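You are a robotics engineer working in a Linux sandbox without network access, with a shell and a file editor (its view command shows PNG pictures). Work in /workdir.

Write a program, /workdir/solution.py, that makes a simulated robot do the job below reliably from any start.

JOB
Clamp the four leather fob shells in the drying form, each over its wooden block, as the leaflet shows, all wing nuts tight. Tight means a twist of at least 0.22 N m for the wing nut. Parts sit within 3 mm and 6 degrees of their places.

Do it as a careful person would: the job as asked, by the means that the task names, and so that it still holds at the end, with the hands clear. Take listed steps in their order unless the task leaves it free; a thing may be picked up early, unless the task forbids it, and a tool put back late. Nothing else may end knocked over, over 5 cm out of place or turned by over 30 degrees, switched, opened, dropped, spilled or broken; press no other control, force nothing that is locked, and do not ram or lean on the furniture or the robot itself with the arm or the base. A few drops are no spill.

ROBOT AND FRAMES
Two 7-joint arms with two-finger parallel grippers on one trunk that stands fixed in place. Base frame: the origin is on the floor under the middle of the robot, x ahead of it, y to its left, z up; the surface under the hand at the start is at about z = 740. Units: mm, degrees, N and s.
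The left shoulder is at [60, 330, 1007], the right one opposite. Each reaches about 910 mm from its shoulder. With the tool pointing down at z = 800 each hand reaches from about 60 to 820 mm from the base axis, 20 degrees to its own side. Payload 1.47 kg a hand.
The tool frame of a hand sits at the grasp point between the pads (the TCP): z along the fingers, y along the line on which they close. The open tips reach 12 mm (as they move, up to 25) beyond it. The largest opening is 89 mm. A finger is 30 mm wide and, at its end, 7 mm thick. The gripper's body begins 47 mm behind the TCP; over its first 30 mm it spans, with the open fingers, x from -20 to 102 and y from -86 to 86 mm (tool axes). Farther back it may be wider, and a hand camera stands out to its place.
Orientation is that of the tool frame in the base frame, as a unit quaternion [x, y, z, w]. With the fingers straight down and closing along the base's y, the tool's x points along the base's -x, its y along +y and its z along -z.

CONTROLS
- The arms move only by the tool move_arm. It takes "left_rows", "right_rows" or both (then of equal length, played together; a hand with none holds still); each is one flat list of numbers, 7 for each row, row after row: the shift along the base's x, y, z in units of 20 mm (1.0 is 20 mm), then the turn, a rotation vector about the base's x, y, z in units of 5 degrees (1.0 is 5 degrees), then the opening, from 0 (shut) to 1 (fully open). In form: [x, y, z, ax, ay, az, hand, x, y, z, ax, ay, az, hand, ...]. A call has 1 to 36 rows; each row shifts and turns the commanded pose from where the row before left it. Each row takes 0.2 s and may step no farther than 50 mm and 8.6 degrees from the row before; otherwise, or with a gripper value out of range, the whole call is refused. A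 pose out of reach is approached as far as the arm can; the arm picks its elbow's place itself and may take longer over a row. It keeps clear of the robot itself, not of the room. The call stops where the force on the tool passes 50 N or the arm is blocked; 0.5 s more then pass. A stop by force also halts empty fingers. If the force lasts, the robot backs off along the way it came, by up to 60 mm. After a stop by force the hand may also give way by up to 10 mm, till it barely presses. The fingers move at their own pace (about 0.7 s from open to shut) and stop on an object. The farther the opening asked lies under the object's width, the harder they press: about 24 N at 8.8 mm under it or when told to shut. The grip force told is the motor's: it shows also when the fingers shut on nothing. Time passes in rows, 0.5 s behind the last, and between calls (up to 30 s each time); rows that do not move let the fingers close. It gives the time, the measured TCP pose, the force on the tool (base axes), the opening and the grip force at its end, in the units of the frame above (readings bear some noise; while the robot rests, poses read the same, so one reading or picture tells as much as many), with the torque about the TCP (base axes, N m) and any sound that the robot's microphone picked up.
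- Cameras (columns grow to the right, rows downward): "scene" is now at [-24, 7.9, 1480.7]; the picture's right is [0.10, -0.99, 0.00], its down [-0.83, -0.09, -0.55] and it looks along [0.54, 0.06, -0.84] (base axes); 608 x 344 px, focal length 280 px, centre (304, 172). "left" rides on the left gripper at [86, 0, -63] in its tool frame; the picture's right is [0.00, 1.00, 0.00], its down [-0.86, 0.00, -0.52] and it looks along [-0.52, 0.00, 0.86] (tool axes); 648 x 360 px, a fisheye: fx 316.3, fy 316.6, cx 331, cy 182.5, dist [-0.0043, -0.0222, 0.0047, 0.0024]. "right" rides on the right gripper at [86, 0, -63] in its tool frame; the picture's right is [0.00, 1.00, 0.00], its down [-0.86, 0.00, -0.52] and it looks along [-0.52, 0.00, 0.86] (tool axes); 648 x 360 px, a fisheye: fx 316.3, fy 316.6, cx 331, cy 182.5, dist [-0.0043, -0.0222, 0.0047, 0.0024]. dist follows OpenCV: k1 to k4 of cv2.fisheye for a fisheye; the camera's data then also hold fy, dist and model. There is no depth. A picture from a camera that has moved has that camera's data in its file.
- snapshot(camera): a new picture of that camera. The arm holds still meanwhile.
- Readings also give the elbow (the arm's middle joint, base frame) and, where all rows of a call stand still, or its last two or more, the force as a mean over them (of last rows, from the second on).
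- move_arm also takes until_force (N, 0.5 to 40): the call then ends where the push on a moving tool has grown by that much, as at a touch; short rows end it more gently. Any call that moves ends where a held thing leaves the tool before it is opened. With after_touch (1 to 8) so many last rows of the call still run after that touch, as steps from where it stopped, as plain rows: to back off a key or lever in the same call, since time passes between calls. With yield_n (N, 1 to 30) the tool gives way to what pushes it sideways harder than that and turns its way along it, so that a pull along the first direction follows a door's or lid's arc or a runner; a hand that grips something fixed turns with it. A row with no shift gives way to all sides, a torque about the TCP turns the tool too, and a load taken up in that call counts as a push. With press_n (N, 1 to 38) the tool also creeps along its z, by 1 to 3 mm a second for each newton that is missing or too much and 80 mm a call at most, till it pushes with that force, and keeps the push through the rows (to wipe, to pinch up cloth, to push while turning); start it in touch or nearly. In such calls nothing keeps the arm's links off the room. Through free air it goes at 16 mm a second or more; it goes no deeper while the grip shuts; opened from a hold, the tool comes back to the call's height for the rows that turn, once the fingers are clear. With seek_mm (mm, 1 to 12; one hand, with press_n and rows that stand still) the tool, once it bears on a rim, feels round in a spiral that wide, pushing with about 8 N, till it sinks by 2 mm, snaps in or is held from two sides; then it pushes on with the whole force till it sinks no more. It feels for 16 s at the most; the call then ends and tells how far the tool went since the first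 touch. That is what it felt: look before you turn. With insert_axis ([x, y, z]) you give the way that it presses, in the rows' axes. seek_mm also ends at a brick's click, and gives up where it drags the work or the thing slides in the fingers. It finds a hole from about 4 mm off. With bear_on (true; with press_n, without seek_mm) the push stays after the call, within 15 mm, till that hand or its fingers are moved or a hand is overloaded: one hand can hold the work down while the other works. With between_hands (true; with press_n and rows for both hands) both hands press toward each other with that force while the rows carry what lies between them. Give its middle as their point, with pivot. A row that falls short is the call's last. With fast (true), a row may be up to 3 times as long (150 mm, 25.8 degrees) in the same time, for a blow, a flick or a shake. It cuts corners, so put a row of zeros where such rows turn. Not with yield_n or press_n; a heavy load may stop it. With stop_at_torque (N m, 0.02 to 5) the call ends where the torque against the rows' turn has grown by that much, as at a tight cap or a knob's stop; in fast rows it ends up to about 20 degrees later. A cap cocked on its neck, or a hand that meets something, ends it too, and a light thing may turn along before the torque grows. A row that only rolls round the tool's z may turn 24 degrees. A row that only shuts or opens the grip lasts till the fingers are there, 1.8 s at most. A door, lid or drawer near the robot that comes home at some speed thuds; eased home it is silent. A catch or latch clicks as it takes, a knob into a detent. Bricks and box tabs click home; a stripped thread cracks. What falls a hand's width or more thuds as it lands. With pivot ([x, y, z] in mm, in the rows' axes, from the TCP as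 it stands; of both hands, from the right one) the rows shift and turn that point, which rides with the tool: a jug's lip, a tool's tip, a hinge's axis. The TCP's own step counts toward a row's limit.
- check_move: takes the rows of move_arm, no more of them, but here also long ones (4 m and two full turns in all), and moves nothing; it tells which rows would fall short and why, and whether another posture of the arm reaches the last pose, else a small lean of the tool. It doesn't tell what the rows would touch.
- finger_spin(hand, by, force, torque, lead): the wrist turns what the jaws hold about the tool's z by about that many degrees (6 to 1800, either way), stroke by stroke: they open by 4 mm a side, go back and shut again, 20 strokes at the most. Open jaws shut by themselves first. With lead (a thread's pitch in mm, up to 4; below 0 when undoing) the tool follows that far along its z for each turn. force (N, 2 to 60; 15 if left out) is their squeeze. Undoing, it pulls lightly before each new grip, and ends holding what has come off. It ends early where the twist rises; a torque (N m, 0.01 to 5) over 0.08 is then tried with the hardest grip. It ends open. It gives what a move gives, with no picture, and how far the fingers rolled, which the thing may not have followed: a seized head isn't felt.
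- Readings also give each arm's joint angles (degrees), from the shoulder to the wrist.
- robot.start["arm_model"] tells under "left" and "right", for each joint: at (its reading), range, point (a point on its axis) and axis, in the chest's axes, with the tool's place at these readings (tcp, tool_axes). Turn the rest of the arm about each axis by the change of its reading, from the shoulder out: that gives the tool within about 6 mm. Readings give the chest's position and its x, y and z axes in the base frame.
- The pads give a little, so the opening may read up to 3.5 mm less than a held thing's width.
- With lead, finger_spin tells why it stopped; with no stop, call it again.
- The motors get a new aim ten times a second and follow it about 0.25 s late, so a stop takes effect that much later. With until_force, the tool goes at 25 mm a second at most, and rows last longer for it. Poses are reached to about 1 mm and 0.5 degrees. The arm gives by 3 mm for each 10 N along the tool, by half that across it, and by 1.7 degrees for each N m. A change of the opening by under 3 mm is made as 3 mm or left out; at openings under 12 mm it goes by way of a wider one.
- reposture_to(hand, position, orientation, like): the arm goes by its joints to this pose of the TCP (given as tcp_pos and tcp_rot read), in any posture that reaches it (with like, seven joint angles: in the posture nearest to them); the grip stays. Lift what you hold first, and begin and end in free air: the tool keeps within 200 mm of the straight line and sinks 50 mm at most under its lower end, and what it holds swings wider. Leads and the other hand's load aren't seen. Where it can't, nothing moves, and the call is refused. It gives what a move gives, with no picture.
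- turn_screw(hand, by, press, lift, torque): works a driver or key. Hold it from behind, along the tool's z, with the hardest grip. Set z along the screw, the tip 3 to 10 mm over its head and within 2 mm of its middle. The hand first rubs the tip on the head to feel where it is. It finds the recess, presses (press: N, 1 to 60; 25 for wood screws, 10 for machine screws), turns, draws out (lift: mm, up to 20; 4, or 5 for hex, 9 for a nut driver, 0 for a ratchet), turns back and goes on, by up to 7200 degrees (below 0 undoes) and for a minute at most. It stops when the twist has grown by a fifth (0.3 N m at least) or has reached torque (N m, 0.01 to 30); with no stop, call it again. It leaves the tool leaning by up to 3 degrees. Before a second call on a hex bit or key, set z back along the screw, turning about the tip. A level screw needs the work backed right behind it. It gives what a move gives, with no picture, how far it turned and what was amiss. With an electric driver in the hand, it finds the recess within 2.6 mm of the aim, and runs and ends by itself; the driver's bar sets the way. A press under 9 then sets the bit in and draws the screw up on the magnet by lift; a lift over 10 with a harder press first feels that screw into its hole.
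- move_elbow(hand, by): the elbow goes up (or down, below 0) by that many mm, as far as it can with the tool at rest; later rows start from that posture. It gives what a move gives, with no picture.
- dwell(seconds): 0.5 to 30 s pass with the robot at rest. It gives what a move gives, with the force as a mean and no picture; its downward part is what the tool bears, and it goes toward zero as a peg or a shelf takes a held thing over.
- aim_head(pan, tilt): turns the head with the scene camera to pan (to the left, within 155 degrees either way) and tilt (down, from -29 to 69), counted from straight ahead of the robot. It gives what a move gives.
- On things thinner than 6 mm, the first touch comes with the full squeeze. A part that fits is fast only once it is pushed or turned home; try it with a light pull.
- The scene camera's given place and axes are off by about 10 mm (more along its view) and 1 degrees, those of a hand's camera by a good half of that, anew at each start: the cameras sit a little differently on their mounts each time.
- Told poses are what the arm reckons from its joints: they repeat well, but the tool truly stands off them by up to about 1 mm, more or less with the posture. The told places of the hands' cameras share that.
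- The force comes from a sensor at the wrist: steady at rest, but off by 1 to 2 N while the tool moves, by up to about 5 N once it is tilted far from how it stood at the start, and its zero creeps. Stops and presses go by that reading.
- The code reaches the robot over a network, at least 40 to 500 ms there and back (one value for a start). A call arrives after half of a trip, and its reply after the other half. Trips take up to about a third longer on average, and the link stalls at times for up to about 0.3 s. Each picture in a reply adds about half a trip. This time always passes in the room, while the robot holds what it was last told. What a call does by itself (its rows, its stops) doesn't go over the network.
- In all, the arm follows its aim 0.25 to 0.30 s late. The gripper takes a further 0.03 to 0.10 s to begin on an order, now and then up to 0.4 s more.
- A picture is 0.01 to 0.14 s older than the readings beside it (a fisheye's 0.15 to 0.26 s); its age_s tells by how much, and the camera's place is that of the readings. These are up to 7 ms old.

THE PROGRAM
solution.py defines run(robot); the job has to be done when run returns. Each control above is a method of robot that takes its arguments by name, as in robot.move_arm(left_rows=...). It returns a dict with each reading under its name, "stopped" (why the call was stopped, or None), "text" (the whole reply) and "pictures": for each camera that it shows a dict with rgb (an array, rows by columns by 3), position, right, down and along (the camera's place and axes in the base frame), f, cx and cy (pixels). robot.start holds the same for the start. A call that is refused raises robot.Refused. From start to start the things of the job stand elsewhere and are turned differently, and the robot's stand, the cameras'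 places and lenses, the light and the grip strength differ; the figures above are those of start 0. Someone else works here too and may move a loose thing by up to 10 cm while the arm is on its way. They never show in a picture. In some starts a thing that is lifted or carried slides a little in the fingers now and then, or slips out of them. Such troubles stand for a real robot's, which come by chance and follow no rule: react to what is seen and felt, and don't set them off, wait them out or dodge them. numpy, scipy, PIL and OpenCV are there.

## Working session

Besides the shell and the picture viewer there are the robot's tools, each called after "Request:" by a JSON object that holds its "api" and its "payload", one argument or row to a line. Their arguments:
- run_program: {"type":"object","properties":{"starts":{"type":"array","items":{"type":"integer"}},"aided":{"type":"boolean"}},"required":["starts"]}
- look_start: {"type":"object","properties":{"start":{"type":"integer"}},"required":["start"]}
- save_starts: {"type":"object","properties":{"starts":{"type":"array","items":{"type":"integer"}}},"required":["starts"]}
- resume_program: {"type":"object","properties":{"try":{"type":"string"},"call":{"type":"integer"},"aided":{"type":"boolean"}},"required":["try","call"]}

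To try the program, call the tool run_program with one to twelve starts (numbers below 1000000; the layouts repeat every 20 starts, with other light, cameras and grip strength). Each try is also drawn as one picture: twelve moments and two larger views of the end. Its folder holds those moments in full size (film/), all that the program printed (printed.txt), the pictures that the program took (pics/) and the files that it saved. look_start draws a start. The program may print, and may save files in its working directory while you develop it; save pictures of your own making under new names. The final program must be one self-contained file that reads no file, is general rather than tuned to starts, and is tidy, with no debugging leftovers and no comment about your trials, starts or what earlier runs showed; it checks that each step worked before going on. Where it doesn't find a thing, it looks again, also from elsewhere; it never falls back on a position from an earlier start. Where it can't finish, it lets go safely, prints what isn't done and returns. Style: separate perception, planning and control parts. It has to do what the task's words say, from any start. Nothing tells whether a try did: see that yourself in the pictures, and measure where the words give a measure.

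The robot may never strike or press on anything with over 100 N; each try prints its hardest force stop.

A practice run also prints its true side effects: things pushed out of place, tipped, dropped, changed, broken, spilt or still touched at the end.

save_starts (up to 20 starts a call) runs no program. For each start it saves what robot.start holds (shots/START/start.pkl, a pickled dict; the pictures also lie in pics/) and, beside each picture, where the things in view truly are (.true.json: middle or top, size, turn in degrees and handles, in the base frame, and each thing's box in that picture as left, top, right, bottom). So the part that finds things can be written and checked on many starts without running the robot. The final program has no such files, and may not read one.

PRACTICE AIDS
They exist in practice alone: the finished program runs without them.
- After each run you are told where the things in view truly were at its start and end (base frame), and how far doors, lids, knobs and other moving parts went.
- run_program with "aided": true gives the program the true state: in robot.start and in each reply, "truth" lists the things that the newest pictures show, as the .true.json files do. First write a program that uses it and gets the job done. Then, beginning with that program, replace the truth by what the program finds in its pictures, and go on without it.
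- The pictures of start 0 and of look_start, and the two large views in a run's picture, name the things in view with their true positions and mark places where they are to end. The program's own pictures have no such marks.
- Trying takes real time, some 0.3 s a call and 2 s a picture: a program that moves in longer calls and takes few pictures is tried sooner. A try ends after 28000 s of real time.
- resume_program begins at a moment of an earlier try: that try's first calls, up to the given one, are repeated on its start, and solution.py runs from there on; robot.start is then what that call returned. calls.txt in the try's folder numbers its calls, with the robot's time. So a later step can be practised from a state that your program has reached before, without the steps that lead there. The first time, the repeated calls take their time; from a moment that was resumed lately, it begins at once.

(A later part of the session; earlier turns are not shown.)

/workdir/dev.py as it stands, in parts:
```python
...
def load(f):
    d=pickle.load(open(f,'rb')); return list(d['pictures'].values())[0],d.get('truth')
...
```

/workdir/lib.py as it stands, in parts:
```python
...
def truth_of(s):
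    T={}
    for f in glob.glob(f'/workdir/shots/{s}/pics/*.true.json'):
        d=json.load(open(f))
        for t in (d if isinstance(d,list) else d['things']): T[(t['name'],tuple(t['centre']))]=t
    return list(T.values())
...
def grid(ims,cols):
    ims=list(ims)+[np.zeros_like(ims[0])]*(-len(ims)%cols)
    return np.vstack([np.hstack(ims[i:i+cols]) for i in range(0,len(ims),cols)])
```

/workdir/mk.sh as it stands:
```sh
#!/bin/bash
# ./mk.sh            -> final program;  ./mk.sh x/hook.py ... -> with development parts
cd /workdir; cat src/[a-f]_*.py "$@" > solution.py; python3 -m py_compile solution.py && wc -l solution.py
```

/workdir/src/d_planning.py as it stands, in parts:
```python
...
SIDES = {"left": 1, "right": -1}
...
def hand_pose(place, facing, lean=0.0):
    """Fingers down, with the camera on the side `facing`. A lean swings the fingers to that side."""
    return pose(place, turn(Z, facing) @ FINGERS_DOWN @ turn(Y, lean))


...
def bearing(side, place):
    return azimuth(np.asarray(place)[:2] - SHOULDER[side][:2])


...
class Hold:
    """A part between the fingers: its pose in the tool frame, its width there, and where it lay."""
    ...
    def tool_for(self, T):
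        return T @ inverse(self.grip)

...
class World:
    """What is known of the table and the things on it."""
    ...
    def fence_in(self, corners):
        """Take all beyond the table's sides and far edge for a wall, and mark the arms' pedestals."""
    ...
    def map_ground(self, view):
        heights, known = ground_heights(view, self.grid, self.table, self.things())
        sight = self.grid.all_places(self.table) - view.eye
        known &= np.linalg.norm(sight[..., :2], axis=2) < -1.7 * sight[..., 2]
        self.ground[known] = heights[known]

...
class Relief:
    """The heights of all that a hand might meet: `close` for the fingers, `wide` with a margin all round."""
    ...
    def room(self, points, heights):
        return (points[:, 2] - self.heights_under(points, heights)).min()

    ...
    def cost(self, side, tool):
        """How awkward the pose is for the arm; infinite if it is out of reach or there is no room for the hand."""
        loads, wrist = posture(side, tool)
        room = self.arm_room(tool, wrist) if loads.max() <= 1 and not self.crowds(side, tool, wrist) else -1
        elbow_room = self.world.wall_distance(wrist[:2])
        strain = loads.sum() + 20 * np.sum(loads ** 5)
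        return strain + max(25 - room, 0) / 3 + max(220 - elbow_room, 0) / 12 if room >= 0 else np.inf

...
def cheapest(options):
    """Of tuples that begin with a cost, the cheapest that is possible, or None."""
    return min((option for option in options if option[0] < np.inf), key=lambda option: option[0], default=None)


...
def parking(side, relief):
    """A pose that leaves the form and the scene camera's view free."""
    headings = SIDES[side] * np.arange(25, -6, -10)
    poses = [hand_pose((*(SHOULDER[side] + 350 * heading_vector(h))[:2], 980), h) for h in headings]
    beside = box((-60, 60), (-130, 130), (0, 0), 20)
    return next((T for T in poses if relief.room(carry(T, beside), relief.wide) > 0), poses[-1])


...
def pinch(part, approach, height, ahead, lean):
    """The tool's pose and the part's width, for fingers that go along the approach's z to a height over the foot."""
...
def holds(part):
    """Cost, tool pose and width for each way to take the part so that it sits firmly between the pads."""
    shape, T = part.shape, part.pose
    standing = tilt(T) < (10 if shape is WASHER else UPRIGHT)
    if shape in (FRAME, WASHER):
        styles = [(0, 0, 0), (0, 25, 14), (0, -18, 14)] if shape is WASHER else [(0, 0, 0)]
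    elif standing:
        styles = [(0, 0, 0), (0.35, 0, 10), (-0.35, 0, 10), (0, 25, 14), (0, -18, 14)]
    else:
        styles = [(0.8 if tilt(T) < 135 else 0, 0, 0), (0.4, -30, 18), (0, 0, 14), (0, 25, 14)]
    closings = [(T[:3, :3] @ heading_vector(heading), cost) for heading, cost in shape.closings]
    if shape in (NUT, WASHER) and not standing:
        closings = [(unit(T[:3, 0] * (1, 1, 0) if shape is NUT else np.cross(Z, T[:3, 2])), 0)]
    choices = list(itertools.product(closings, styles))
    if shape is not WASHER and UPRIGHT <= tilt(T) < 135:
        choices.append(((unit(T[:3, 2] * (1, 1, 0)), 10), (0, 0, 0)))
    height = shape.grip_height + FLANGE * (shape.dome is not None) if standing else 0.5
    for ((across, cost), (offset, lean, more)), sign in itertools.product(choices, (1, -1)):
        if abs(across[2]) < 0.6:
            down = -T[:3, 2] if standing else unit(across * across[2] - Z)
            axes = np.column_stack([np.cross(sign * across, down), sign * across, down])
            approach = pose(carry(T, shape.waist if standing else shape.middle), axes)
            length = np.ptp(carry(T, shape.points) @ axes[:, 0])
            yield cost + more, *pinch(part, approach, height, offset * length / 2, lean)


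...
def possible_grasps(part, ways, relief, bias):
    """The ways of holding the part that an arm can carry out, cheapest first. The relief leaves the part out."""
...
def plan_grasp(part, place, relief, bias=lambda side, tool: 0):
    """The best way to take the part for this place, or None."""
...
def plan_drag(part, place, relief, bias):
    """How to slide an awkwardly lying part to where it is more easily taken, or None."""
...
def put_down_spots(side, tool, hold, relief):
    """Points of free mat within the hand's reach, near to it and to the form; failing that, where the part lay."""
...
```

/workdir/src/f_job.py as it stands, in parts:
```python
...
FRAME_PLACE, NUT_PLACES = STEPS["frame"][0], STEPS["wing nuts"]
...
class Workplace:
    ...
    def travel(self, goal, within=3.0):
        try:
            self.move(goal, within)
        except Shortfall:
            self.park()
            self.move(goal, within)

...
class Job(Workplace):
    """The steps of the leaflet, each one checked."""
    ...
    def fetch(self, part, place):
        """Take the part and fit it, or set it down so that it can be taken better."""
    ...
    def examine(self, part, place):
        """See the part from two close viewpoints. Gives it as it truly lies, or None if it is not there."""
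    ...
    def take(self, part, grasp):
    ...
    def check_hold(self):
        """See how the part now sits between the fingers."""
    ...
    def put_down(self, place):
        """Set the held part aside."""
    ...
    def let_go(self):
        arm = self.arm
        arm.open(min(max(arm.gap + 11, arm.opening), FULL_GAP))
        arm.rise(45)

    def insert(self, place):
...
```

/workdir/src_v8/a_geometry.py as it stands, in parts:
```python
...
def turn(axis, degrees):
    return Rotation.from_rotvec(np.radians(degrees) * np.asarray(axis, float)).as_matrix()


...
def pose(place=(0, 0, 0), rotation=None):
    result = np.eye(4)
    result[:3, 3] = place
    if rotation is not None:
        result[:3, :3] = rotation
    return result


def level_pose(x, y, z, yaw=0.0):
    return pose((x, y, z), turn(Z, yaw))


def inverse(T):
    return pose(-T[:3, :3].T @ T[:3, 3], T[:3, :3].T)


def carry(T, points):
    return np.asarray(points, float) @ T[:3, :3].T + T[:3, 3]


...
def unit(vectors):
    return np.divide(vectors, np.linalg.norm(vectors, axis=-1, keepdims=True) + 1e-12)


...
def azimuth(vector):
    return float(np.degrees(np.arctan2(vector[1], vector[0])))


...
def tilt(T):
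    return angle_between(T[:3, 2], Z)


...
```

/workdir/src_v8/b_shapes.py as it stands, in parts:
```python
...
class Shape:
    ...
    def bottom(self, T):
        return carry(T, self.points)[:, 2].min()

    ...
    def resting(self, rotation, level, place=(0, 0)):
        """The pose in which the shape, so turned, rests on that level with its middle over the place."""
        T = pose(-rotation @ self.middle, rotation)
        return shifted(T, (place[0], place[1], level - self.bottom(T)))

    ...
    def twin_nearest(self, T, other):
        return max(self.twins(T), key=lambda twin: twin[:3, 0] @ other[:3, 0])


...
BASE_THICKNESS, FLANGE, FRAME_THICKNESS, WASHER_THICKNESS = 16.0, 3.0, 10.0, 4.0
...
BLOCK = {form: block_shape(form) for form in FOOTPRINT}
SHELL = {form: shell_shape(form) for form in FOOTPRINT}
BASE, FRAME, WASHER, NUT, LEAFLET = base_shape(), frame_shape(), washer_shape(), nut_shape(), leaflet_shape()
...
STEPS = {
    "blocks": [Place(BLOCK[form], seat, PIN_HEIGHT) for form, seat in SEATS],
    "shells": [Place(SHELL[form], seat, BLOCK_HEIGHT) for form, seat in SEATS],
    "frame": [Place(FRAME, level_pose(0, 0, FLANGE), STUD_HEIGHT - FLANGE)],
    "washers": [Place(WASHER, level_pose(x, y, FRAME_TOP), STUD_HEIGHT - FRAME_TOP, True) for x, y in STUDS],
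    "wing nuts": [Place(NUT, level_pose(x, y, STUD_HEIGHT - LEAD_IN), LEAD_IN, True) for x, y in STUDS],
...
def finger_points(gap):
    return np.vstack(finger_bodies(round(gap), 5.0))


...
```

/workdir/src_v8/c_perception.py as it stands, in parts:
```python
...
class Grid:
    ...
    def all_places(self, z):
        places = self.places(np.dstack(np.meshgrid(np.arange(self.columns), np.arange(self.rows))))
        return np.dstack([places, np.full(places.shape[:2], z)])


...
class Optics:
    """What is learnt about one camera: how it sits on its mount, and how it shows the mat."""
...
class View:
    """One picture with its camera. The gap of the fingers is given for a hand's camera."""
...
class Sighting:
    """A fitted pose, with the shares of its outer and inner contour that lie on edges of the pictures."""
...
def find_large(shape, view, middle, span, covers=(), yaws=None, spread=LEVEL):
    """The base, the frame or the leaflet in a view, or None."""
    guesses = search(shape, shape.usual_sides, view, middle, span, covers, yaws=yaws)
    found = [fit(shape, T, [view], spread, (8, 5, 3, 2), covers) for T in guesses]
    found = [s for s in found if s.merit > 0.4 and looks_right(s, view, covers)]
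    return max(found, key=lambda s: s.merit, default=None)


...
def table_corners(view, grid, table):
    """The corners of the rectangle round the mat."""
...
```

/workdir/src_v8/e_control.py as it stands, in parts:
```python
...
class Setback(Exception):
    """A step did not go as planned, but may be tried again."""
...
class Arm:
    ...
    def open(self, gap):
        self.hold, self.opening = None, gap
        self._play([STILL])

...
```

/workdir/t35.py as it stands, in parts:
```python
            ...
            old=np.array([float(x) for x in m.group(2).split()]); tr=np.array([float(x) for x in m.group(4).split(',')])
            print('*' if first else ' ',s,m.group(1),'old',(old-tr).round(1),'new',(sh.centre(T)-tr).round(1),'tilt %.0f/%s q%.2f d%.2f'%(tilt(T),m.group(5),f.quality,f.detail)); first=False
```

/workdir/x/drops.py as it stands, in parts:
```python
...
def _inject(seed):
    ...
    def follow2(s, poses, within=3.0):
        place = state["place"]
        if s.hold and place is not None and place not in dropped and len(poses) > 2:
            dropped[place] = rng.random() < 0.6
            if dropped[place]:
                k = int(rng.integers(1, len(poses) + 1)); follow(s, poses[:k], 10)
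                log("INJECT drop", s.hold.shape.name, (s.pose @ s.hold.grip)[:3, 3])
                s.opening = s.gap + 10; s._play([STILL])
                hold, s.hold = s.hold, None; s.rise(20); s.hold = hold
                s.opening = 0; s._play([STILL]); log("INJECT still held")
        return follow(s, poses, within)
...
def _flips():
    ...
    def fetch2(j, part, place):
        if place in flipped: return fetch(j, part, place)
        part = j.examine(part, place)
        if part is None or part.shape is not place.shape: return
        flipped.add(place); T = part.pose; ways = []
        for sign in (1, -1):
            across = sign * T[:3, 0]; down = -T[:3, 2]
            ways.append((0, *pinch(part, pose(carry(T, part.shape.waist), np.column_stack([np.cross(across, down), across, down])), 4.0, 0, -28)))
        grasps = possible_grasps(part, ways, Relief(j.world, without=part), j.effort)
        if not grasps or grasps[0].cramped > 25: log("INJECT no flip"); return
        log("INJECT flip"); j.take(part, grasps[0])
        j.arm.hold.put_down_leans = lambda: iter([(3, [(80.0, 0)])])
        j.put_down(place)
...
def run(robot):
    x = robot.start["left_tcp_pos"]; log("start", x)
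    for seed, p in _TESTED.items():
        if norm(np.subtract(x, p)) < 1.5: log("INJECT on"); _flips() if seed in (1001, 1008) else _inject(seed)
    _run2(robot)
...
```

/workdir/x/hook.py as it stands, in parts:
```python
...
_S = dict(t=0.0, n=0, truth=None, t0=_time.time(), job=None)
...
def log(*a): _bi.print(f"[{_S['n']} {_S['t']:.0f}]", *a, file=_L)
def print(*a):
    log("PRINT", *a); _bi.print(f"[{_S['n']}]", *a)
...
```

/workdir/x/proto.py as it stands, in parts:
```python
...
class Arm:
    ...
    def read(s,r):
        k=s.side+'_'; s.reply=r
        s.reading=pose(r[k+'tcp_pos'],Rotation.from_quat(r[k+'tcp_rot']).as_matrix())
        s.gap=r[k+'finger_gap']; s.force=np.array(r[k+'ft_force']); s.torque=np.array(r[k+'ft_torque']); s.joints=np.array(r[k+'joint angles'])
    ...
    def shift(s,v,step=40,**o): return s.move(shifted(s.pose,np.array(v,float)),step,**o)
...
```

```bash
cd /workdir && python3 - <<'E'
def sub(f,a,b):
    s=open(f).read(); assert s.count(a)==1,(f,a,s.count(a)); open(f,'w').write(s.replace(a,b))
sub('src/d_planning.py','''        choices.append(((unit(T[:3, 2] * (1, 1, 0)), 10), (0, 0, 0)))
''','''        along_axis = (unit(T[:3, 2] * (1, 1, 0)), 10)
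        choices += [(along_axis, style) for style in ([(0, 0, 0)] if shape is NUT else styles)]
''')
E
cat > t70.py <<'E'
from lib import *
def world_of(s):
    st=pickle.load(open(f'/workdir/shots/{s}/start.pkl','rb')); v=View(st['pictures']['scene'],Optics()); w=World()
    w.fence_in(table_corners(v,w.grid,740)); T=truth_of(s)
    return w,v,T
if __name__=='__main__':
    w,v,T=world_of(1011)
    for t in T: print(t)
E
python3 t70.py | cut -c1-250
```

```text
{'name': 'drying form base', 'centre': [471.0, 45.0, 762.0], 'size': [260.0, 150.0, 45.0], 'yaw': -94.0, 'tilt': 0, 'foot_top_z': [740.0, 785.0], 'box': [102, 85, 269, 198]}
{'name': 'oval form block', 'centre': [345.0, 283.0, 753.0], 'size': [56.0, 34.0, 14.0], 'yaw': 179.0, 'tilt': 0, 'foot_top_z': [746.0, 760.0], 'box': [330, 33, 358, 78]}
{'name': 'square form block', 'centre': [259.0, 334.0, 753.0], 'size': [52.0, 33.0, 14.0], 'yaw': -82.0, 'tilt': 0, 'foot_top_z': [746.0, 760.0], 'box': [363, -25, 410, 8]}
{'name': 'square form block', 'centre': [414.0, 296.0, 753.0], 'size': [52.0, 33.0, 14.0], 'yaw': -91.0, 'tilt': 0, 'foot_top_z': [746.0, 760.0], 'box': [332, 94, 373, 120]}
{'name': 'oval form block', 'centre': [674.0, 378.0, 747.0], 'size': [56.0, 34.0, 14.0], 'yaw': -69.0, 'tilt': 0, 'foot_top_z': [740.0, 754.0], 'box': [376, 240, 408, 261]}
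{'name': 'oval leather shell', 'centre': [419.0, 411.0, 755.0], 'size': [81.0, 59.0, 17.0], 'yaw': 87.0, 'tilt': 0, 'foot_top_z': [746.0, 763.0], 'box': [405, 90, 463, 135]}
{'name': 'square leather shell', 'centre': [540.0, 319.0, 753.0], 'size': [77.0, 58.0, 17.0], 'yaw': 175.0, 'tilt': 7, 'foot_top_z': [740.0, 767.0], 'box': [344, 164, 386, 206]}
{'name': 'square leather shell', 'centre': [347.0, 414.0, 755.0], 'size': [77.0, 58.0, 17.0], 'yaw': -93.0, 'tilt': 0, 'foot_top_z': [746.0, 763.0], 'box': [411, 37, 474, 87]}
{'name': 'oval leather shell', 'centre': [246.0, 490.0, 753.0], 'size': [81.0, 59.0, 17.0], 'yaw': 106.0, 'tilt': 6, 'foot_top_z': [740.0, 765.0], 'box': [466, -29, 528, 30]}
{'name': 'clamp frame', 'centre': [298.0, 84.0, 759.0], 'size': [250.0, 135.0, 38.0], 'yaw': -88.0, 'tilt': 0, 'foot_top_z': [740.0, 778.0], 'box': [95, -35, 293, 95]}
{'name': 'brass washer', 'centre': [284.0, -190.0, 756.0], 'size': [24.0, 24.0, 4.0], 'yaw': 90.0, 'tilt': 0, 'foot_top_z': [754.0, 758.0], 'box': [46, 45, 61, 65]}
{'name': 'brass washer', 'centre': [348.0, -190.0, 756.0], 'size': [24.0, 24.0, 4.0], 'yaw': 90.0, 'tilt': 0, 'foot_top_z': [754.0, 758.0], 'box': [53, 81, 66, 99]}
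{'name': 'brass washer', 'centre': [412.0, -190.0, 756.0], 'size': [24.0, 24.0, 4.0], 'yaw': 90.0, 'tilt': 0, 'foot_top_z': [754.0, 758.0], 'box': [62, 117, 73, 133]}
{'name': 'brass washer', 'centre': [476.0, -190.0, 756.0], 'size': [24.0, 24.0, 4.0], 'yaw': 90.0, 'tilt': 0, 'foot_top_z': [754.0, 758.0], 'box': [72, 150, 82, 163]}
{'name': 'wing nut', 'centre': [272.0, -92.0, 748.0], 'size': [38.0, 17.0, 22.0], 'yaw': 0.0, 'tilt': 90, 'foot_top_z': [740.0, 757.0], 'box': [80, 17, 104, 50]}
{'name': 'wing nut', 'centre': [348.0, -260.0, 757.0], 'size': [38.0, 17.0, 22.0], 'yaw': 82.0, 'tilt': 0, 'foot_top_z': [746.0, 768.0], 'box': [29, 89, 45, 104]}
```

```bash
cd /workdir && cat > t70.py <<'E'
from lib import *
def world_of(s,framed=True):
    st=pickle.load(open(f'/workdir/shots/{s}/start.pkl','rb')); v=View(st['pictures']['scene'],Optics()); w=World()
    T=truth_of(s); b=next(t for t in T if 'base' in t['name'])
    w.base=BASE.twin_nearest(level_pose(*b['centre'][:2],756,b['yaw']),level_pose(0,0,0,-90))
    w.fence_in(table_corners(v,w.grid,740))
    l=find_large(LEAFLET,v,w.base[:3,3]+(250,0,-16),350,[(BASE,w.base)],(-40,41),(25,25,3,.1,1,6))
    w.leaflet=level_pose(*l.pose[:2,3],740,azimuth(l.pose[:3,0])) if l else None
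    w.map_ground(v)
    near=np.abs(carry(inverse(w.base),w.grid.all_places(756))[...,:2]); w.ground[(near[...,0]<230)&(near[...,1]<200)]=0
    if framed:
        for n in ('blocks','shells','frame','washers'):
            for p in STEPS[n]: w.fitted[p]=p.pose
    for side in SIDES: w.parking[side]=parking(side,Relief(w))
    return w
if __name__=='__main__':
  for s in (1011,1036):
    w=world_of(s); print(s,w.base[:3,3],w.leaflet[:3,3],carry(inverse(w.base),w.leaflet[:3,3])); r=Relief(w)
    rng=np.random.default_rng(0)
    for ly in (86,95,105,115,125,135,145):
        row=[]
        for yaw in (0,45,90,135):
            c=carry(w.base,(rng.uniform(-150,150),ly,0))
            T=NUT.resting(turn(Z,yaw)@turn(X,90),740,c); P=carry(T,NUT.points)
            if carry(inverse(w.base),P)[:,1].min()<75 or carry(inverse(w.leaflet),P)[:,0].max()>0: row.append('   --   '); continue
            part=Sighting(NUT,T,1,1,1); t=time.time()
            g=plan_grasp(part,NUT_PLACES[0],r); txt='none' if g is None else f'det{g.detours} cr{g.cramped:.0f}'
            if g is None or g.cramped>25:
                d=plan_drag(part,NUT_PLACES[0],r,lambda *a:0); txt+=' nodrag' if d is None else f' drag{d.shift[:2].round()} ln{180-tilt(d.tool):.0f} cr{d.cramped:.0f}'
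            row.append(txt+f' ({time.time()-t:.0f}s)')
        print(ly,' | '.join(row))
E
python3 t70.py
```

```text
1011 [471.  45. 756.] [556.35  38.1  740.  ] [  0.93  85.62 -16.  ]
86    --    |    --    |    --    |    --   
95    --    |    --    |    --    |    --   
105    --    |    --    |    --    |    --   
115    --    |    --    |    --    |    --   
125    --    |    --    |    --    |    --   
135    --    |    --    |    --    |    --   
145    --    |    --    |    --    |    --   
1036 [522.  77. 756.] [677.26  92.01 740.  ] [-20.42 154.65 -16.  ]
86    --    |    --    |    --    |    --   
95 det1 cr250 drag[ 17. -10.] ln0 cr2 (1s) | det1 cr0 (0s) | det2 cr0 (0s) | det1 cr250 drag[19.  5.] ln0 cr0 (1s)
105 det3 cr0 (0s) | det1 cr0 (0s) | det2 cr0 (0s) | det2 cr0 (0s)
115 det3 cr0 (0s) | det2 cr173 drag[-32.  32.] ln0 cr0 (0s) | det2 cr0 (0s) | det2 cr10 (0s)
125 det3 cr0 (0s) | det2 cr10 (0s) | det2 cr0 (0s) | det2 cr14 (0s)
135    --    |    --    | det2 cr0 (0s) | det2 cr210 drag[-14.  14.] ln0 cr0 (1s)
145    --    |    --    | det2 cr0 (0s) | det2 cr220 drag[-43. -12.] ln0 cr0 (0s)
```

```bash
cd /workdir && cat > x/trials.py <<'E'


# ---- recovery trials (practice only): let parts fall in awkward places and ways, then have them fetched again ----
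def _drop_pose(j, rng, flip):
    arm, world = j.arm, j.world; hold = arm.hold; relief = Relief(world); options = []
    for _ in range(4000):
        if flip: spots = put_down_spots(arm.side, arm.pose, hold, relief) if not options else spots; xy = spots[rng.integers(len(spots))]
        elif rng.random() < 0.7: xy = carry(world.base, (rng.uniform(-160, 160), rng.uniform(80, 125), 0))
        else: xy = carry(world.base, (rng.uniform(-190, 190), rng.uniform(-130, 130), 0))
        lean = rng.uniform(66, 88) if flip else rng.uniform(-10, 50); h = rng.uniform(10, 90) if flip else rng.uniform(25, 60)
        R = (hand_pose(0, bearing(arm.side, xy) + rng.uniform(-140, 140), lean) @ hold.grip)[:3, :3]
        goal = hold.tool_for(hold.shape.resting(R, world.table + h, xy))
        c = relief.cost(arm.side, goal)
        if c < 15 and relief.room(carry(goal, np.vstack([arm.carried, finger_points(arm.gap + 11)])), relief.close) > 6 and (flip or relief.room(carry(goal, arm.carried), relief.wide) > -30):
            options.append((c + h / 5 + (88 - lean) / 2 if flip else 0, goal))
            if not flip or len(options) > 40: break
        elif flip and not options: options.append((np.inf, None))
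    best = cheapest(options)
    return best and best[1]
def _release(j, rng, flip):
    arm = j.arm; goal = _drop_pose(j, rng, flip)
    if goal is None: log("INJECT no drop pose"); return
    j.travel(goal, 10); T = arm.pose @ arm.hold.grip
    log("INJECT drop", arm.hold.shape.name, T[:3, 3], "tilt %.0f" % tilt(T), "local", carry(inverse(j.world.base), T[:3, 3]))
    j.let_go()
    raise Setback("the test let the part fall")
def _trials(seed):
    rng = np.random.default_rng(seed); fetch, insert, install = Job.fetch, Job.insert, Job.install; count = {}
    def fetch2(j, part, place):
        if place.shape in (FRAME, WASHER, NUT) or place in count: return fetch(j, part, place)
        if rng.random() < 0.4: count[place] = 1; return fetch(j, part, place)
        part = j.examine(part, place)
        if part is None: return
        count[place] = 1; T = part.pose; ways = []
        for sign in (1, -1):
            across = sign * T[:3, 0]; down = -T[:3, 2]
            ways.append((0, *pinch(part, pose(carry(T, part.shape.waist), np.column_stack([np.cross(across, down), across, down])), 4.0 + FLANGE * (part.shape.dome is not None), 0, -28)))
            across = sign * T[:3, 1]
            ways.append((6, *pinch(part, pose(carry(T, part.shape.waist), np.column_stack([np.cross(across, down), across, down])), 4.0 + FLANGE * (part.shape.dome is not None), 0, -28)))
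        grasps = [g for g in possible_grasps(part, ways, Relief(j.world, without=part), j.effort) if g.cramped < 15]
        if not grasps: log("INJECT no flip"); return
        j.take(part, grasps[0]); _release(j, rng, True); j.put_down(place)
    def insert2(j, place):
        if count.get(place, 0) < {NUT: 2, WASHER: 1}.get(place.shape, 0):
            count[place] = count.get(place, 0) + 1; j.check_hold(); _release(j, rng, False)
        return insert(j, place)
    Job.fetch = fetch2; Job.insert = insert2
    Job.screw = lambda *a: None; Job.tighten = lambda *a: None
_run2 = run
def run(robot):
    x = robot.start["left_tcp_pos"]; log("start", x); _S["limit"] = 11000
    _trials(int(abs(sum(x)) * 10)); _run2(robot)
E
cat > t71.py <<'E'
from t70 import *
exec(open('x/trials.py').read().split('def _release')[0])
class O: pass
w=world_of(1036,False); w.ground[:]=np.minimum(w.ground,0); rng=np.random.default_rng(1)
for shape,flip in ((BLOCK['oval'],1),(SHELL['square'],1),(SHELL['oval'],1),(NUT,0),(NUT,0),(WASHER,0)):
  for side in SIDES:
    T=level_pose(480,300*SIDES[side],746,30); part=Sighting(shape,T,1,1,1)
    across=T[:3,0]; down=-Z
    tool,width=pinch(part,pose(carry(T,shape.waist),np.column_stack([np.cross(across,down),across,down])),4+FLANGE*(shape.dome is not None),0,-28*flip)
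    j=O(); j.world=w; j.arm=O(); a=j.arm; a.side=side; a.pose=tool; a.gap=width; a.hold=Hold(shape,inverse(tool)@T,width,T); a.carried=np.vstack([finger_points(width),a.hold.points])
    t=time.time(); g=_drop_pose(j,rng,flip)
    print(shape.name,side,None if g is None else (g[:3,3].round(),round(180-tilt(g)),round(tilt(g@a.hold.grip)),round(shape.bottom(g@a.hold.grip))),round(time.time()-t,1))
E
python3 t71.py
```

```text
oval block left (array([562., 347., 807.]), 68, 96, 791) 0.2
oval block right (array([ 524., -322.,  805.]), 82, 110, 794) 0.2
square shell left (array([608., 346., 842.]), 72, 100, 816) 0.2
square shell right (array([ 526., -321.,  793.]), 83, 111, 775) 0.1
oval shell left (array([523., 389., 788.]), 68, 96, 760) 0.2
oval shell right (array([ 606., -237.,  800.]), 72, 100, 775) 0.1
wing nut left (array([621., -12., 791.]), 45, 45, 765) 0.0
wing nut right (array([634., 128., 802.]), 22, 22, 772) 0.0
wing nut left (array([480., -99., 821.]), 27, 27, 793) 0.0
wing nut right (array([643.,  -4., 825.]), 27, 27, 796) 0.0Traceback (most recent call last):
  File "/workdir/t71.py", line 9, in <module>
    tool,width=pinch(part,pose(carry(T,shape.waist),np.column_stack([np.cross(across,down),across,down])),4+FLANGE*(shape.dome is not None),0,-28*flip)
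               ~~~~~^^^^^^^^^^^^^^^^^^^^^^^^^^^^^^^^^^^^^^^^^^^^^^^^^^^^^^^^^^^^^^^^^^^^^^^^^^^^^^^^^^^^^^^^^^^^^^^^^^^^^^^^^^^^^^^^^^^^^^^^^^^^^^^^^^^
  File "/workdir/src/d_planning.py", line 338, in pinch
    width, middle = np.ptp(between), (between.min() + between.max()) / 2
                    ~~~~~~^^^^^^^^^
    return _methods._ptp(a, axis=axis, out=out, **kwargs)
           ~~~~~~~~~~~~~^^^^^^^^^^^^^^^^^^^^^^^^^^^^^^^^^
    umr_maximum(a, axis, None, out, keepdims),
    ~~~~~~~~~~~^^^^^^^^^^^^^^^^^^^^^^^^^^^^^^
ValueError: zero-size array to reduction operation maximum which has no identity
```

```bash
cd /workdir && ./mk.sh x/hook.py x/trials.py
```

```text
2410 solution.py
```

Request:
{"api": "run_program", "payload": {
  "starts": [2000,2001,2002,2003,2004,2005,2006,2007,2008,2009,2011,2016]
}}

```text
start 2000: the program ran to its end; ended at 2621 s after 1429 calls; force stops 0; side effects: none; picture: runs/024_start2000/film.png
truly, at the start (base frame, mm): drying form base middle [544.0, -43.0, 762.0], turned -95.0 degrees; oval form block middle [400.0, 147.0, 751.0], turned 6.0 degrees; square form block middle [275.0, 201.0, 752.0], turned 122.0 degrees; square form block middle [466.0, 210.0, 753.0], turned -88.0 degrees; oval form block middle [531.0, 177.0, 753.0], turned -36.0 degrees; oval leather shell middle [466.0, 325.0, 755.0], turned 90.0 degrees; square leather shell middle [722.0, 248.0, 749.0], turned 117.0 degrees; square leather shell middle [393.0, 325.0, 755.0], turned -90.0 degrees; oval leather shell middle [325.0, 430.0, 749.0], turned -92.0 degrees; clamp frame middle [330.0, -26.0, 759.0], turned -97.0 degrees; brass washer middle [334.0, -290.0, 756.0], turned 90.0 degrees; brass washer middle [398.0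, -290.0, 756.0], turned 90.0 degrees; brass washer middle [462.0, -290.0, 756.0], turned 90.0 degrees; brass washer middle [526.0, -290.0, 756.0], turned 90.0 degrees; wing nut middle [415.0, -462.0, 748.0], turned 164.0 degrees; wing nut middle [398.0, -360.0, 757.0], turned 82.0 degrees
truly, at the end (base frame, mm): drying form base middle [543.0, -43.0, 762.0], turned -95.0 degrees; oval leather shell middle [581.0, -1.0, 765.0], turned 85.0 degrees; square leather shell middle [513.0, 4.0, 765.0], turned 85.0 degrees; square leather shell middle [574.0, -91.0, 765.0], turned -95.0 degrees; oval leather shell middle [505.0, -85.0, 765.0], turned -96.0 degrees; clamp frame middle [543.0, -43.0, 778.0], turned -95.0 degrees; brass washer middle [490.0, -146.0, 771.0], turned 101.0 degrees; brass washer middle [507.0, 68.0, 771.0], turned 130.0 degrees; brass washer middle [597.0, 61.0, 771.0], turned 64.0 degrees; brass washer middle [579.0, -154.0, 771.0], turned 0.0 degrees; wing nut middle [490.0, -147.0, 791.0], turned 115.0 degrees; wing nut middle [677.0, -140.0, 751.0], turned -122.0 degrees; wing nut middle [507.0, 68.0, 791.0], turned -5.0 degrees; wing nut middle [579.0, -154.0, 791.0], turned 56.0 degrees; fob shell board middle [439.0, 273.0, 743.0], turned -90.0 degrees; wing nut board middle [440.0, -331.0, 748.0], turned -92.0 degrees
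[107] Trying again, as the oval block slipped out of the fingers.
[151] Trying again, as the test let the part fall.
[232] Trying again, as the test let the part fall.
[283] Trying again, as the test let the part fall.
[342] Trying again, as the test let the part fall.
[397] Trying again, as the test let the part fall.
[458] Trying again, as the test let the part fall.
[498] Trying again, as the test let the part fall.
[548] Trying again, as the test let the part fall.
[568] Trying again, as the fingers closed to 0 mm, not 24 mm.
[622] Trying again, as the test let the part fall.
[660] Trying again, as the fingers closed to 26 mm, not 38 mm.
[674] Trying again, as the fingers closed to 26 mm, not 38 mm.
[717] Trying again, as the test let the part fall.
[750] Trying again, as the test let the part fall.
[774] Trying again, as the wing nut is out of reach.
[781] Trying again, as the wing nut is out of reach.
[787] Trying again, as the wing nut is out of reach.
[793] Trying again, as the wing nut is out of reach.
[799] Trying again, as the wing nut is out of reach.
[861] Trying again, as the test let the part fall.
[882] Trying again, as the test let the part fall.
[923] Trying again, as the test let the part fall.
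[956] Trying again, as the test let the part fall.
[1003] Trying again, as the wing nut is out of reach.
[1011] Trying again, as the wing nut is out of reach.
[1115] Trying again, as the wing nut is out of reach.
[1137] Trying again, as the wing nut is out of reach.
[1198] Trying again, as the test let the part fall.
[1210] Trying again, as the wing nut is out of reach.
[1427] Stopping, as one wing nut could not be fitted.
[1429] Not done: 1 of 4 wing nuts not fitted.
[1429] Not done: 4 of 4 wing nuts not tightened.

start 2001: the program ran to its end; ended at 3076 s after 1624 calls; force stops 0; side effects: none; picture: runs/024_start2001/film.png
truly, at the start (base frame, mm): drying form base middle [480.0, -104.0, 762.0], turned -86.0 degrees; oval form block middle [343.0, 160.0, 753.0], turned 84.0 degrees; square form block middle [280.0, 101.0, 752.0], turned -82.0 degrees; square form block middle [420.0, 121.0, 753.0], turned 32.0 degrees; oval form block middle [538.0, 115.0, 752.0], turned 178.0 degrees; oval leather shell middle [416.0, 275.0, 755.0], turned 90.0 degrees; square leather shell middle [489.0, 275.0, 755.0], turned -90.0 degrees; square leather shell middle [343.0, 275.0, 755.0], turned -90.0 degrees; oval leather shell middle [269.0, 241.0, 755.0], turned 91.0 degrees; clamp frame middle [285.0, -88.0, 759.0], turned -94.0 degrees; brass washer middle [284.0, -340.0, 756.0], turned 90.0 degrees; brass washer middle [348.0, -340.0, 756.0], turned 90.0 degrees; brass washer middle [412.0, -340.0, 756.0], turned 90.0 degrees; brass washer middle [476.0, -340.0, 756.0], turned 90.0 degrees; wing nut middle [396.0, -518.0, 748.0], turned -151.0 degrees; wing nut middle [348.0, -410.0, 757.0], turned 82.0 degrees
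truly, at the end (base frame, mm): drying form base middle [479.0, -104.0, 762.0], turned -85.0 degrees; oval leather shell middle [448.0, -151.0, 765.0], turned -85.0 degrees; square leather shell middle [517.0, -146.0, 765.0], turned -86.0 degrees; square leather shell middle [442.0, -62.0, 765.0], turned 94.0 degrees; oval leather shell middle [510.0, -55.0, 765.0], turned 95.0 degrees; clamp frame middle [479.0, -103.0, 778.0], turned -85.0 degrees; brass washer middle [443.0, -215.0, 771.0], turned 110.0 degrees; brass washer middle [515.0, 8.0, 771.0], turned 55.0 degrees; brass washer middle [426.0, 1.0, 771.0], turned 164.0 degrees; brass washer middle [532.0, -207.0, 771.0], turned -175.0 degrees; wing nut middle [443.0, -215.0, 791.0], turned -145.0 degrees; wing nut middle [533.0, -208.0, 791.0], turned 94.0 degrees; wing nut middle [426.0, 0.0, 791.0], turned 64.0 degrees; wing nut middle [611.0, -127.0, 750.0], turned -35.0 degrees; wing nut board middle [380.0, -380.0, 748.0], turned -90.0 degrees; yellow duster middle [591.0, 434.0, 750.0], its own corners [[732.0, 357.0, 741.0], [666.0, 542.0, 741.0], [487.0, 536.0, 743.0], [481.0, 360.0, 741.0]], 58% lying open
[102] Trying again, as the test let the part fall.
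[144] Trying again, as the test let the part fall.
[219] Trying again, as the test let the part fall.
[321] Trying again, as the test let the part fall.
[413] Trying again, as the test let the part fall.
[447] Trying again, as the test let the part fall.
[491] Trying again, as the test let the part fall.
[555] Trying again, as the test let the part fall.
[569] Trying again, as something is under the fingers.
[625] Trying again, as the test let the part fall.
[660] Trying again, as the test let the part fall.
[688] Trying again, as the wing nut is out of reach.
[720] Trying again, as the fingers closed to 26 mm, not 36 mm.
[782] Trying again, as the test let the part fall.
[827] Trying again, as the test let the part fall.
[921] Trying again, as the test let the part fall.
[941] Trying again, as the fingers closed to 20 mm, not 38 mm.
[954] Trying again, as the wing nut is out of reach.
[960] Trying again, as the wing nut is out of reach.
[966] Trying again, as the wing nut is out of reach.
[985] Trying again, as the test let the part fall.
[1206] Trying again, as the wing nut is out of reach.
[1581] Trying again, as the fingers closed to 0 mm, not 38 mm.
[1622] Stopping, as one wing nut could not be fitted.
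[1624] Not done: 1 of 4 wing nuts not fitted.
[1624] Not done: 4 of 4 wing nuts not tightened.

start 2002: the program ran to its end; ended at 2250 s after 1224 calls; force stops 0; side effects: none; picture: runs/024_start2002/film.png
truly, at the start (base frame, mm): drying form base middle [476.0, 31.0, 762.0], turned -84.0 degrees; oval form block middle [398.0, 295.0, 753.0], turned 99.0 degrees; square form block middle [233.0, 320.0, 753.0], turned -124.0 degrees; square form block middle [332.0, 242.0, 751.0], turned 169.0 degrees; oval form block middle [488.0, 246.0, 752.0], turned 114.0 degrees; oval leather shell middle [416.0, 425.0, 755.0], turned 90.0 degrees; square leather shell middle [514.0, 446.0, 755.0], turned 95.0 degrees; square leather shell middle [343.0, 425.0, 755.0], turned -90.0 degrees; oval leather shell middle [270.0, 425.0, 755.0], turned -90.0 degrees; clamp frame middle [288.0, 44.0, 759.0], turned -83.0 degrees; brass washer middle [284.0, -190.0, 756.0], turned 90.0 degrees; brass washer middle [348.0, -190.0, 756.0], turned 90.0 degrees; brass washer middle [412.0, -190.0, 756.0], turned 90.0 degrees; brass washer middle [476.0, -190.0, 756.0], turned 90.0 degrees; wing nut middle [488.0, -271.0, 754.0], turned 75.0 degrees; wing nut middle [348.0, -260.0, 757.0], turned 82.0 degrees
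truly, at the end (base frame, mm): drying form base middle [476.0, 31.0, 762.0], turned -84.0 degrees; oval leather shell middle [506.0, 78.0, 765.0], turned 95.0 degrees; square leather shell middle [438.0, 72.0, 765.0], turned -84.0 degrees; square leather shell middle [514.0, -11.0, 765.0], turned -84.0 degrees; oval leather shell middle [446.0, -17.0, 765.0], turned -84.0 degrees; clamp frame middle [476.0, 31.0, 778.0], turned -84.0 degrees; brass washer middle [510.0, 143.0, 771.0], turned 111.0 degrees; brass washer middle [442.0, -81.0, 771.0], turned 54.0 degrees; brass washer middle [420.0, 135.0, 771.0], turned -96.0 degrees; brass washer middle [532.0, -72.0, 771.0], turned 149.0 degrees; wing nut middle [728.0, -339.0, 751.0], turned -118.0 degrees; wing nut middle [646.0, -420.0, 751.0], turned 6.0 degrees; wing nut middle [571.0, 95.0, 751.0], turned -122.0 degrees; wing nut middle [531.0, -72.0, 791.0], turned 36.0 degrees; fob shell board middle [380.0, 370.0, 743.0], turned -90.0 degrees; wing nut board middle [442.0, -212.0, 748.0], turned -90.0 degrees
[89] Trying again, as the test let the part fall.
[206] Trying again, as the test let the part fall.
[244] Trying again, as the test let the part fall.
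[340] Trying again, as the left arm was stopped in row 10 (left hand): the held thing left the tool; the commanded pose is now the measured one.
[360] Trying again, as the square shell slipped out of the fingers.
[434] Trying again, as the test let the part fall.
[473] Trying again, as the test let the part fall.
[515] Trying again, as the test let the part fall.
[574] Trying again, as the fingers closed to 0 mm, not 24 mm.
[613] Trying again, as the test let the part fall.
[684] Trying again, as the test let the part fall.
[733] Trying again, as the test let the part fall.
[903] Trying again, as the test let the part fall.
[926] Trying again, as the fingers closed to 26 mm, not 38 mm.
[992] Trying again, as the fingers closed to 26 mm, not 38 mm.
[1016] Trying again, as the fingers closed to 26 mm, not 38 mm.
[1083] Trying again, as the test let the part fall.
[1122] Trying again, as the fingers closed to 26 mm, not 38 mm.
[1137] Trying again, as the fingers closed to 26 mm, not 38 mm.
[1150] Trying again, as the fingers closed to 26 mm, not 38 mm.
[1164] Trying again, as the fingers closed to 11 mm, not 38 mm.
[1216] Trying again, as the fingers closed to 16 mm, not 38 mm.
[1222] Stopping, as one wing nut could not be fitted.
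[1224] Not done: 3 of 4 wing nuts not fitted.
[1224] Not done: 4 of 4 wing nuts not tightened.

start 2003: the program ran to its end; ended at 2807 s after 1539 calls; force stops 0; side effects: none; picture: runs/024_start2003/film.png
truly, at the start (base frame, mm): drying form base middle [590.0, 53.0, 762.0], turned -89.0 degrees; oval form block middle [457.0, 236.0, 751.0], turned 171.0 degrees; square form block middle [424.0, 320.0, 753.0], turned -20.0 degrees; square form block middle [525.0, 306.0, 753.0], turned -85.0 degrees; oval form block middle [593.0, 284.0, 753.0], turned 152.0 degrees; oval leather shell middle [518.0, 421.0, 755.0], turned 93.0 degrees; square leather shell middle [715.0, 415.0, 749.0], turned 8.0 degrees; square leather shell middle [445.0, 417.0, 755.0], turned -87.0 degrees; oval leather shell middle [373.0, 413.0, 755.0], turned -87.0 degrees; clamp frame middle [381.0, 60.0, 759.0], turned -84.0 degrees; brass washer middle [384.0, -190.0, 756.0], turned 90.0 degrees; brass washer middle [448.0, -190.0, 756.0], turned 90.0 degrees; brass washer middle [512.0, -190.0, 756.0], turned 90.0 degrees; brass washer middle [576.0, -190.0, 756.0], turned 90.0 degrees; wing nut middle [440.0, -343.0, 748.0], turned -121.0 degrees; wing nut middle [448.0, -260.0, 757.0], turned 82.0 degrees
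truly, at the end (base frame, mm): drying form base middle [584.0, 49.0, 762.0], turned -92.0 degrees; oval leather shell middle [549.0, 5.0, 765.0], turned -92.0 degrees; square leather shell middle [616.0, 3.0, 765.0], turned -93.0 degrees; square leather shell middle [553.0, 95.0, 765.0], turned 88.0 degrees; oval leather shell middle [621.0, 92.0, 765.0], turned 88.0 degrees; clamp frame middle [584.0, 48.0, 778.0], turned -92.0 degrees; brass washer middle [536.0, -57.0, 771.0], turned 103.0 degrees; brass washer middle [633.0, 155.0, 771.0], turned 0.0 degrees; brass washer middle [544.0, 158.0, 771.0], turned 175.0 degrees; brass washer middle [626.0, -61.0, 771.0], turned -122.0 degrees; wing nut middle [633.0, 155.0, 791.0], turned 149.0 degrees; wing nut middle [536.0, -58.0, 791.0], turned -62.0 degrees; wing nut middle [626.0, -61.0, 791.0], turned 178.0 degrees; wing nut middle [543.0, 158.0, 791.0], turned 147.0 degrees; fob shell board middle [485.0, 364.0, 743.0], turned -87.0 degrees; wing nut board middle [480.0, -230.0, 748.0], turned -90.0 degrees
[86] Trying again, as the test let the part fall.
[98] Trying again, as the fingers closed to 0 mm, not 33 mm.
[225] Trying again, as the test let the part fall.
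[328] Trying again, as the test let the part fall.
[404] Trying again, as the frame slipped out of the fingers.
[446] Trying again, as the test let the part fall.
[483] Trying again, as the test let the part fall.
[496] Trying again, as the fingers closed to 0 mm, not 24 mm.
[510] Trying again, as the fingers closed to 0 mm, not 24 mm.
[523] Trying again, as the fingers closed to 0 mm, not 24 mm.
[560] Trying again, as the test let the part fall.
[574] Trying again, as the washer slipped out of the fingers.
[587] Trying again, as the fingers closed to 0 mm, not 24 mm.
[606] Trying again, as the fingers closed to 0 mm, not 24 mm.
[619] Trying again, as the fingers closed to 0 mm, not 24 mm.
[640] Trying again, as the fingers closed to 0 mm, not 24 mm.
[862] Trying again, as the test let the part fall.
[940] Trying again, as the test let the part fall.
[977] Trying again, as the test let the part fall.
[1038] Trying again, as the wing nut does not go into its place.
[1076] Trying again, as the test let the part fall.
[1093] Trying again, as the left arm was stopped in row 7 (left hand): the held thing left the tool; the commanded pose is now the measured one.
[1129] Trying again, as the test let the part fall.
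[1210] Trying again, as the test let the part fall.
[1258] Trying again, as the test let the part fall.
[1471] Trying again, as the fingers closed to 16 mm, not 38 mm.
[1493] Trying again, as the test let the part fall.
[1511] Trying again, as the test let the part fall.
[1537] The shells are clamped and all wing nuts are tight.
[1539] Not done: 4 of 4 wing nuts not tightened.

start 2004: the program ran to its end; ended at 2312 s after 1348 calls; force stops 0; side effects: none; picture: runs/024_start2004/film.png
truly, at the start (base frame, mm): drying form base middle [629.0, 103.0, 762.0], turned -94.0 degrees; oval form block middle [559.0, 289.0, 750.0], turned -180.0 degrees; square form block middle [577.0, 389.0, 753.0], turned -44.0 degrees; square form block middle [502.0, 336.0, 753.0], turned 90.0 degrees; oval form block middle [657.0, 392.0, 753.0], turned 68.0 degrees; oval leather shell middle [566.0, 475.0, 755.0], turned 90.0 degrees; square leather shell middle [707.0, 494.0, 752.0], turned 12.0 degrees; square leather shell middle [493.0, 475.0, 755.0], turned -90.0 degrees; oval leather shell middle [578.0, 635.0, 749.0], turned 74.0 degrees; clamp frame middle [430.0, 96.0, 759.0], turned -93.0 degrees; brass washer middle [434.0, -140.0, 756.0], turned 90.0 degrees; brass washer middle [498.0, -140.0, 756.0], turned 90.0 degrees; brass washer middle [562.0, -140.0, 756.0], turned 90.0 degrees; brass washer middle [626.0, -140.0, 756.0], turned 90.0 degrees; wing nut middle [450.0, -299.0, 748.0], turned 63.0 degrees; wing nut middle [498.0, -210.0, 757.0], turned 82.0 degrees
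truly, at the end (base frame, mm): drying form base middle [623.0, 99.0, 762.0], turned -98.0 degrees; oval leather shell middle [583.0, 59.0, 765.0], turned -98.0 degrees; square leather shell middle [650.0, 50.0, 765.0], turned -98.0 degrees; square leather shell middle [595.0, 148.0, 765.0], turned -98.0 degrees; oval leather shell middle [663.0, 138.0, 765.0], turned 82.0 degrees; clamp frame middle [622.0, 98.0, 778.0], turned -98.0 degrees; brass washer middle [564.0, -1.0, 771.0], turned 152.0 degrees; brass washer middle [593.0, 212.0, 771.0], turned 71.0 degrees; brass washer middle [652.0, -14.0, 771.0], turned 97.0 degrees; brass washer middle [682.0, 200.0, 771.0], turned -111.0 degrees; wing nut middle [682.0, 200.0, 791.0], turned 112.0 degrees; wing nut middle [652.0, -14.0, 791.0], turned 172.0 degrees; wing nut middle [563.0, -2.0, 791.0], turned 82.0 degrees; wing nut middle [593.0, 212.0, 791.0], turned 112.0 degrees; fob shell board middle [527.0, 421.0, 743.0], turned -90.0 degrees; wing nut board middle [535.0, -180.0, 748.0], turned -91.0 degrees
[89] Trying again, as the test let the part fall.
[164] Trying again, as the test let the part fall.
[222] Trying again, as the test let the part fall.
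[374] Trying again, as the test let the part fall.
[434] Trying again, as the test let the part fall.
[448] Trying again, as the fingers closed to 0 mm, not 24 mm.
[495] Trying again, as the test let the part fall.
[519] Trying again, as the washer slipped out of the fingers.
[550] Trying again, as the washer is out of reach.
[572] Trying again, as the fingers closed to 0 mm, not 24 mm.
[594] Trying again, as the fingers closed to 0 mm, not 24 mm.
[608] Trying again, as the fingers closed to 0 mm, not 24 mm.
[630] Trying again, as the test let the part fall.
[680] Trying again, as the test let the part fall.
[703] Trying again, as the test let the part fall.
[759] Trying again, as the wing nut does not go into its place.
[814] Trying again, as the test let the part fall.
[861] Trying again, as the fingers closed to 16 mm, not 37 mm.
[909] Trying again, as the test let the part fall.
[1002] Trying again, as the test let the part fall.
[1025] Trying again, as the test let the part fall.
[1041] Trying again, as the fingers closed to 16 mm, not 37 mm.
[1164] Trying again, as the test let the part fall.
[1183] Trying again, as the fingers closed to 26 mm, not 38 mm.
[1236] Trying again, as the test let the part fall.
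[1346] The shells are clamped and all wing nuts are tight.
[1348] Not done: 4 of 4 wing nuts not tightened.

start 2005: the program ran to its end; ended at 3035 s after 1739 calls; force stops 0; side effects: none; picture: runs/024_start2005/film.png
truly, at the start (base frame, mm): drying form base middle [679.0, -20.0, 762.0], turned -97.0 degrees; oval form block middle [551.0, 196.0, 753.0], turned 34.0 degrees; square form block middle [452.0, 142.0, 751.0], turned 143.0 degrees; square form block middle [634.0, 181.0, 753.0], turned -149.0 degrees; oval form block middle [721.0, 226.0, 753.0], turned 34.0 degrees; oval leather shell middle [616.0, 325.0, 755.0], turned 90.0 degrees; square leather shell middle [728.0, 322.0, 755.0], turned -75.0 degrees; square leather shell middle [543.0, 325.0, 755.0], turned -90.0 degrees; oval leather shell middle [428.0, 339.0, 754.0], turned 35.0 degrees; clamp frame middle [488.0, -33.0, 759.0], turned -94.0 degrees; brass washer middle [484.0, -290.0, 756.0], turned 90.0 degrees; brass washer middle [548.0, -290.0, 756.0], turned 90.0 degrees; brass washer middle [612.0, -290.0, 756.0], turned 90.0 degrees; brass washer middle [676.0, -290.0, 756.0], turned 90.0 degrees; wing nut middle [438.0, -370.0, 747.0], turned -55.0 degrees; wing nut middle [548.0, -360.0, 757.0], turned 82.0 degrees
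truly, at the end (base frame, mm): drying form base middle [652.0, -17.0, 762.0], turned -97.0 degrees; oval leather shell middle [614.0, -58.0, 765.0], turned -97.0 degrees; square leather shell middle [624.0, 31.0, 765.0], turned 83.0 degrees; square leather shell middle [681.0, -66.0, 765.0], turned 83.0 degrees; oval leather shell middle [692.0, 23.0, 765.0], turned 84.0 degrees; clamp frame middle [652.0, -17.0, 778.0], turned -97.0 degrees; brass washer middle [595.0, -119.0, 771.0], turned 93.0 degrees; brass washer middle [621.0, 96.0, 771.0], turned 119.0 degrees; brass washer middle [823.0, -18.0, 742.0], turned -10.0 degrees; brass washer middle [684.0, -130.0, 771.0], turned 126.0 degrees; wing nut middle [438.0, -370.0, 747.0], turned -55.0 degrees; wing nut middle [548.0, -360.0, 757.0], turned 82.0 degrees; wing nut middle [612.0, -360.0, 757.0], turned 94.0 degrees; wing nut middle [669.0, -210.0, 748.0], turned 42.0 degrees; fob shell board middle [579.0, 267.0, 743.0], turned -89.0 degrees; wing nut board middle [580.0, -330.0, 748.0], turned -90.0 degrees
[101] Trying again, as the test let the part fall.
[142] Trying again, as the test let the part fall.
[275] Trying again, as the test let the part fall.
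[396] Trying again, as the test let the part fall.
[430] Trying again, as the test let the part fall.
[437] Trying again, as the washer is out of reach.
[443] Trying again, as the washer is out of reach.
[461] Trying again, as the washer is out of reach.
[489] Trying again, as the washer is out of reach.
[528] Trying again, as the test let the part fall.
[542] Trying again, as the washer is out of reach.
[555] Trying again, as the fingers closed to 0 mm, not 24 mm.
[579] Trying again, as the washer is out of reach.
[625] Trying again, as the washer is out of reach.
[694] Trying again, as the washer is out of reach.
[750] Trying again, as the washer is out of reach.
[819] Trying again, as the washer is out of reach.
[871] Trying again, as the washer is out of reach.
[923] Trying again, as the washer is out of reach.
[972] Trying again, as the washer is out of reach.
[1023] Trying again, as the washer is out of reach.
[1072] Trying again, as the washer is out of reach.
[1123] Trying again, as the washer is out of reach.
[1172] Trying again, as the washer is out of reach.
[1223] Trying again, as the washer is out of reach.
[1272] Trying again, as the washer is out of reach.
[1323] Trying again, as the washer is out of reach.
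[1372] Trying again, as the washer is out of reach.
[1423] Trying again, as the washer is out of reach.
[1473] Trying again, as the washer is out of reach.
[1525] Trying again, as the washer is out of reach.
[1631] Trying again, as the washer is out of reach.
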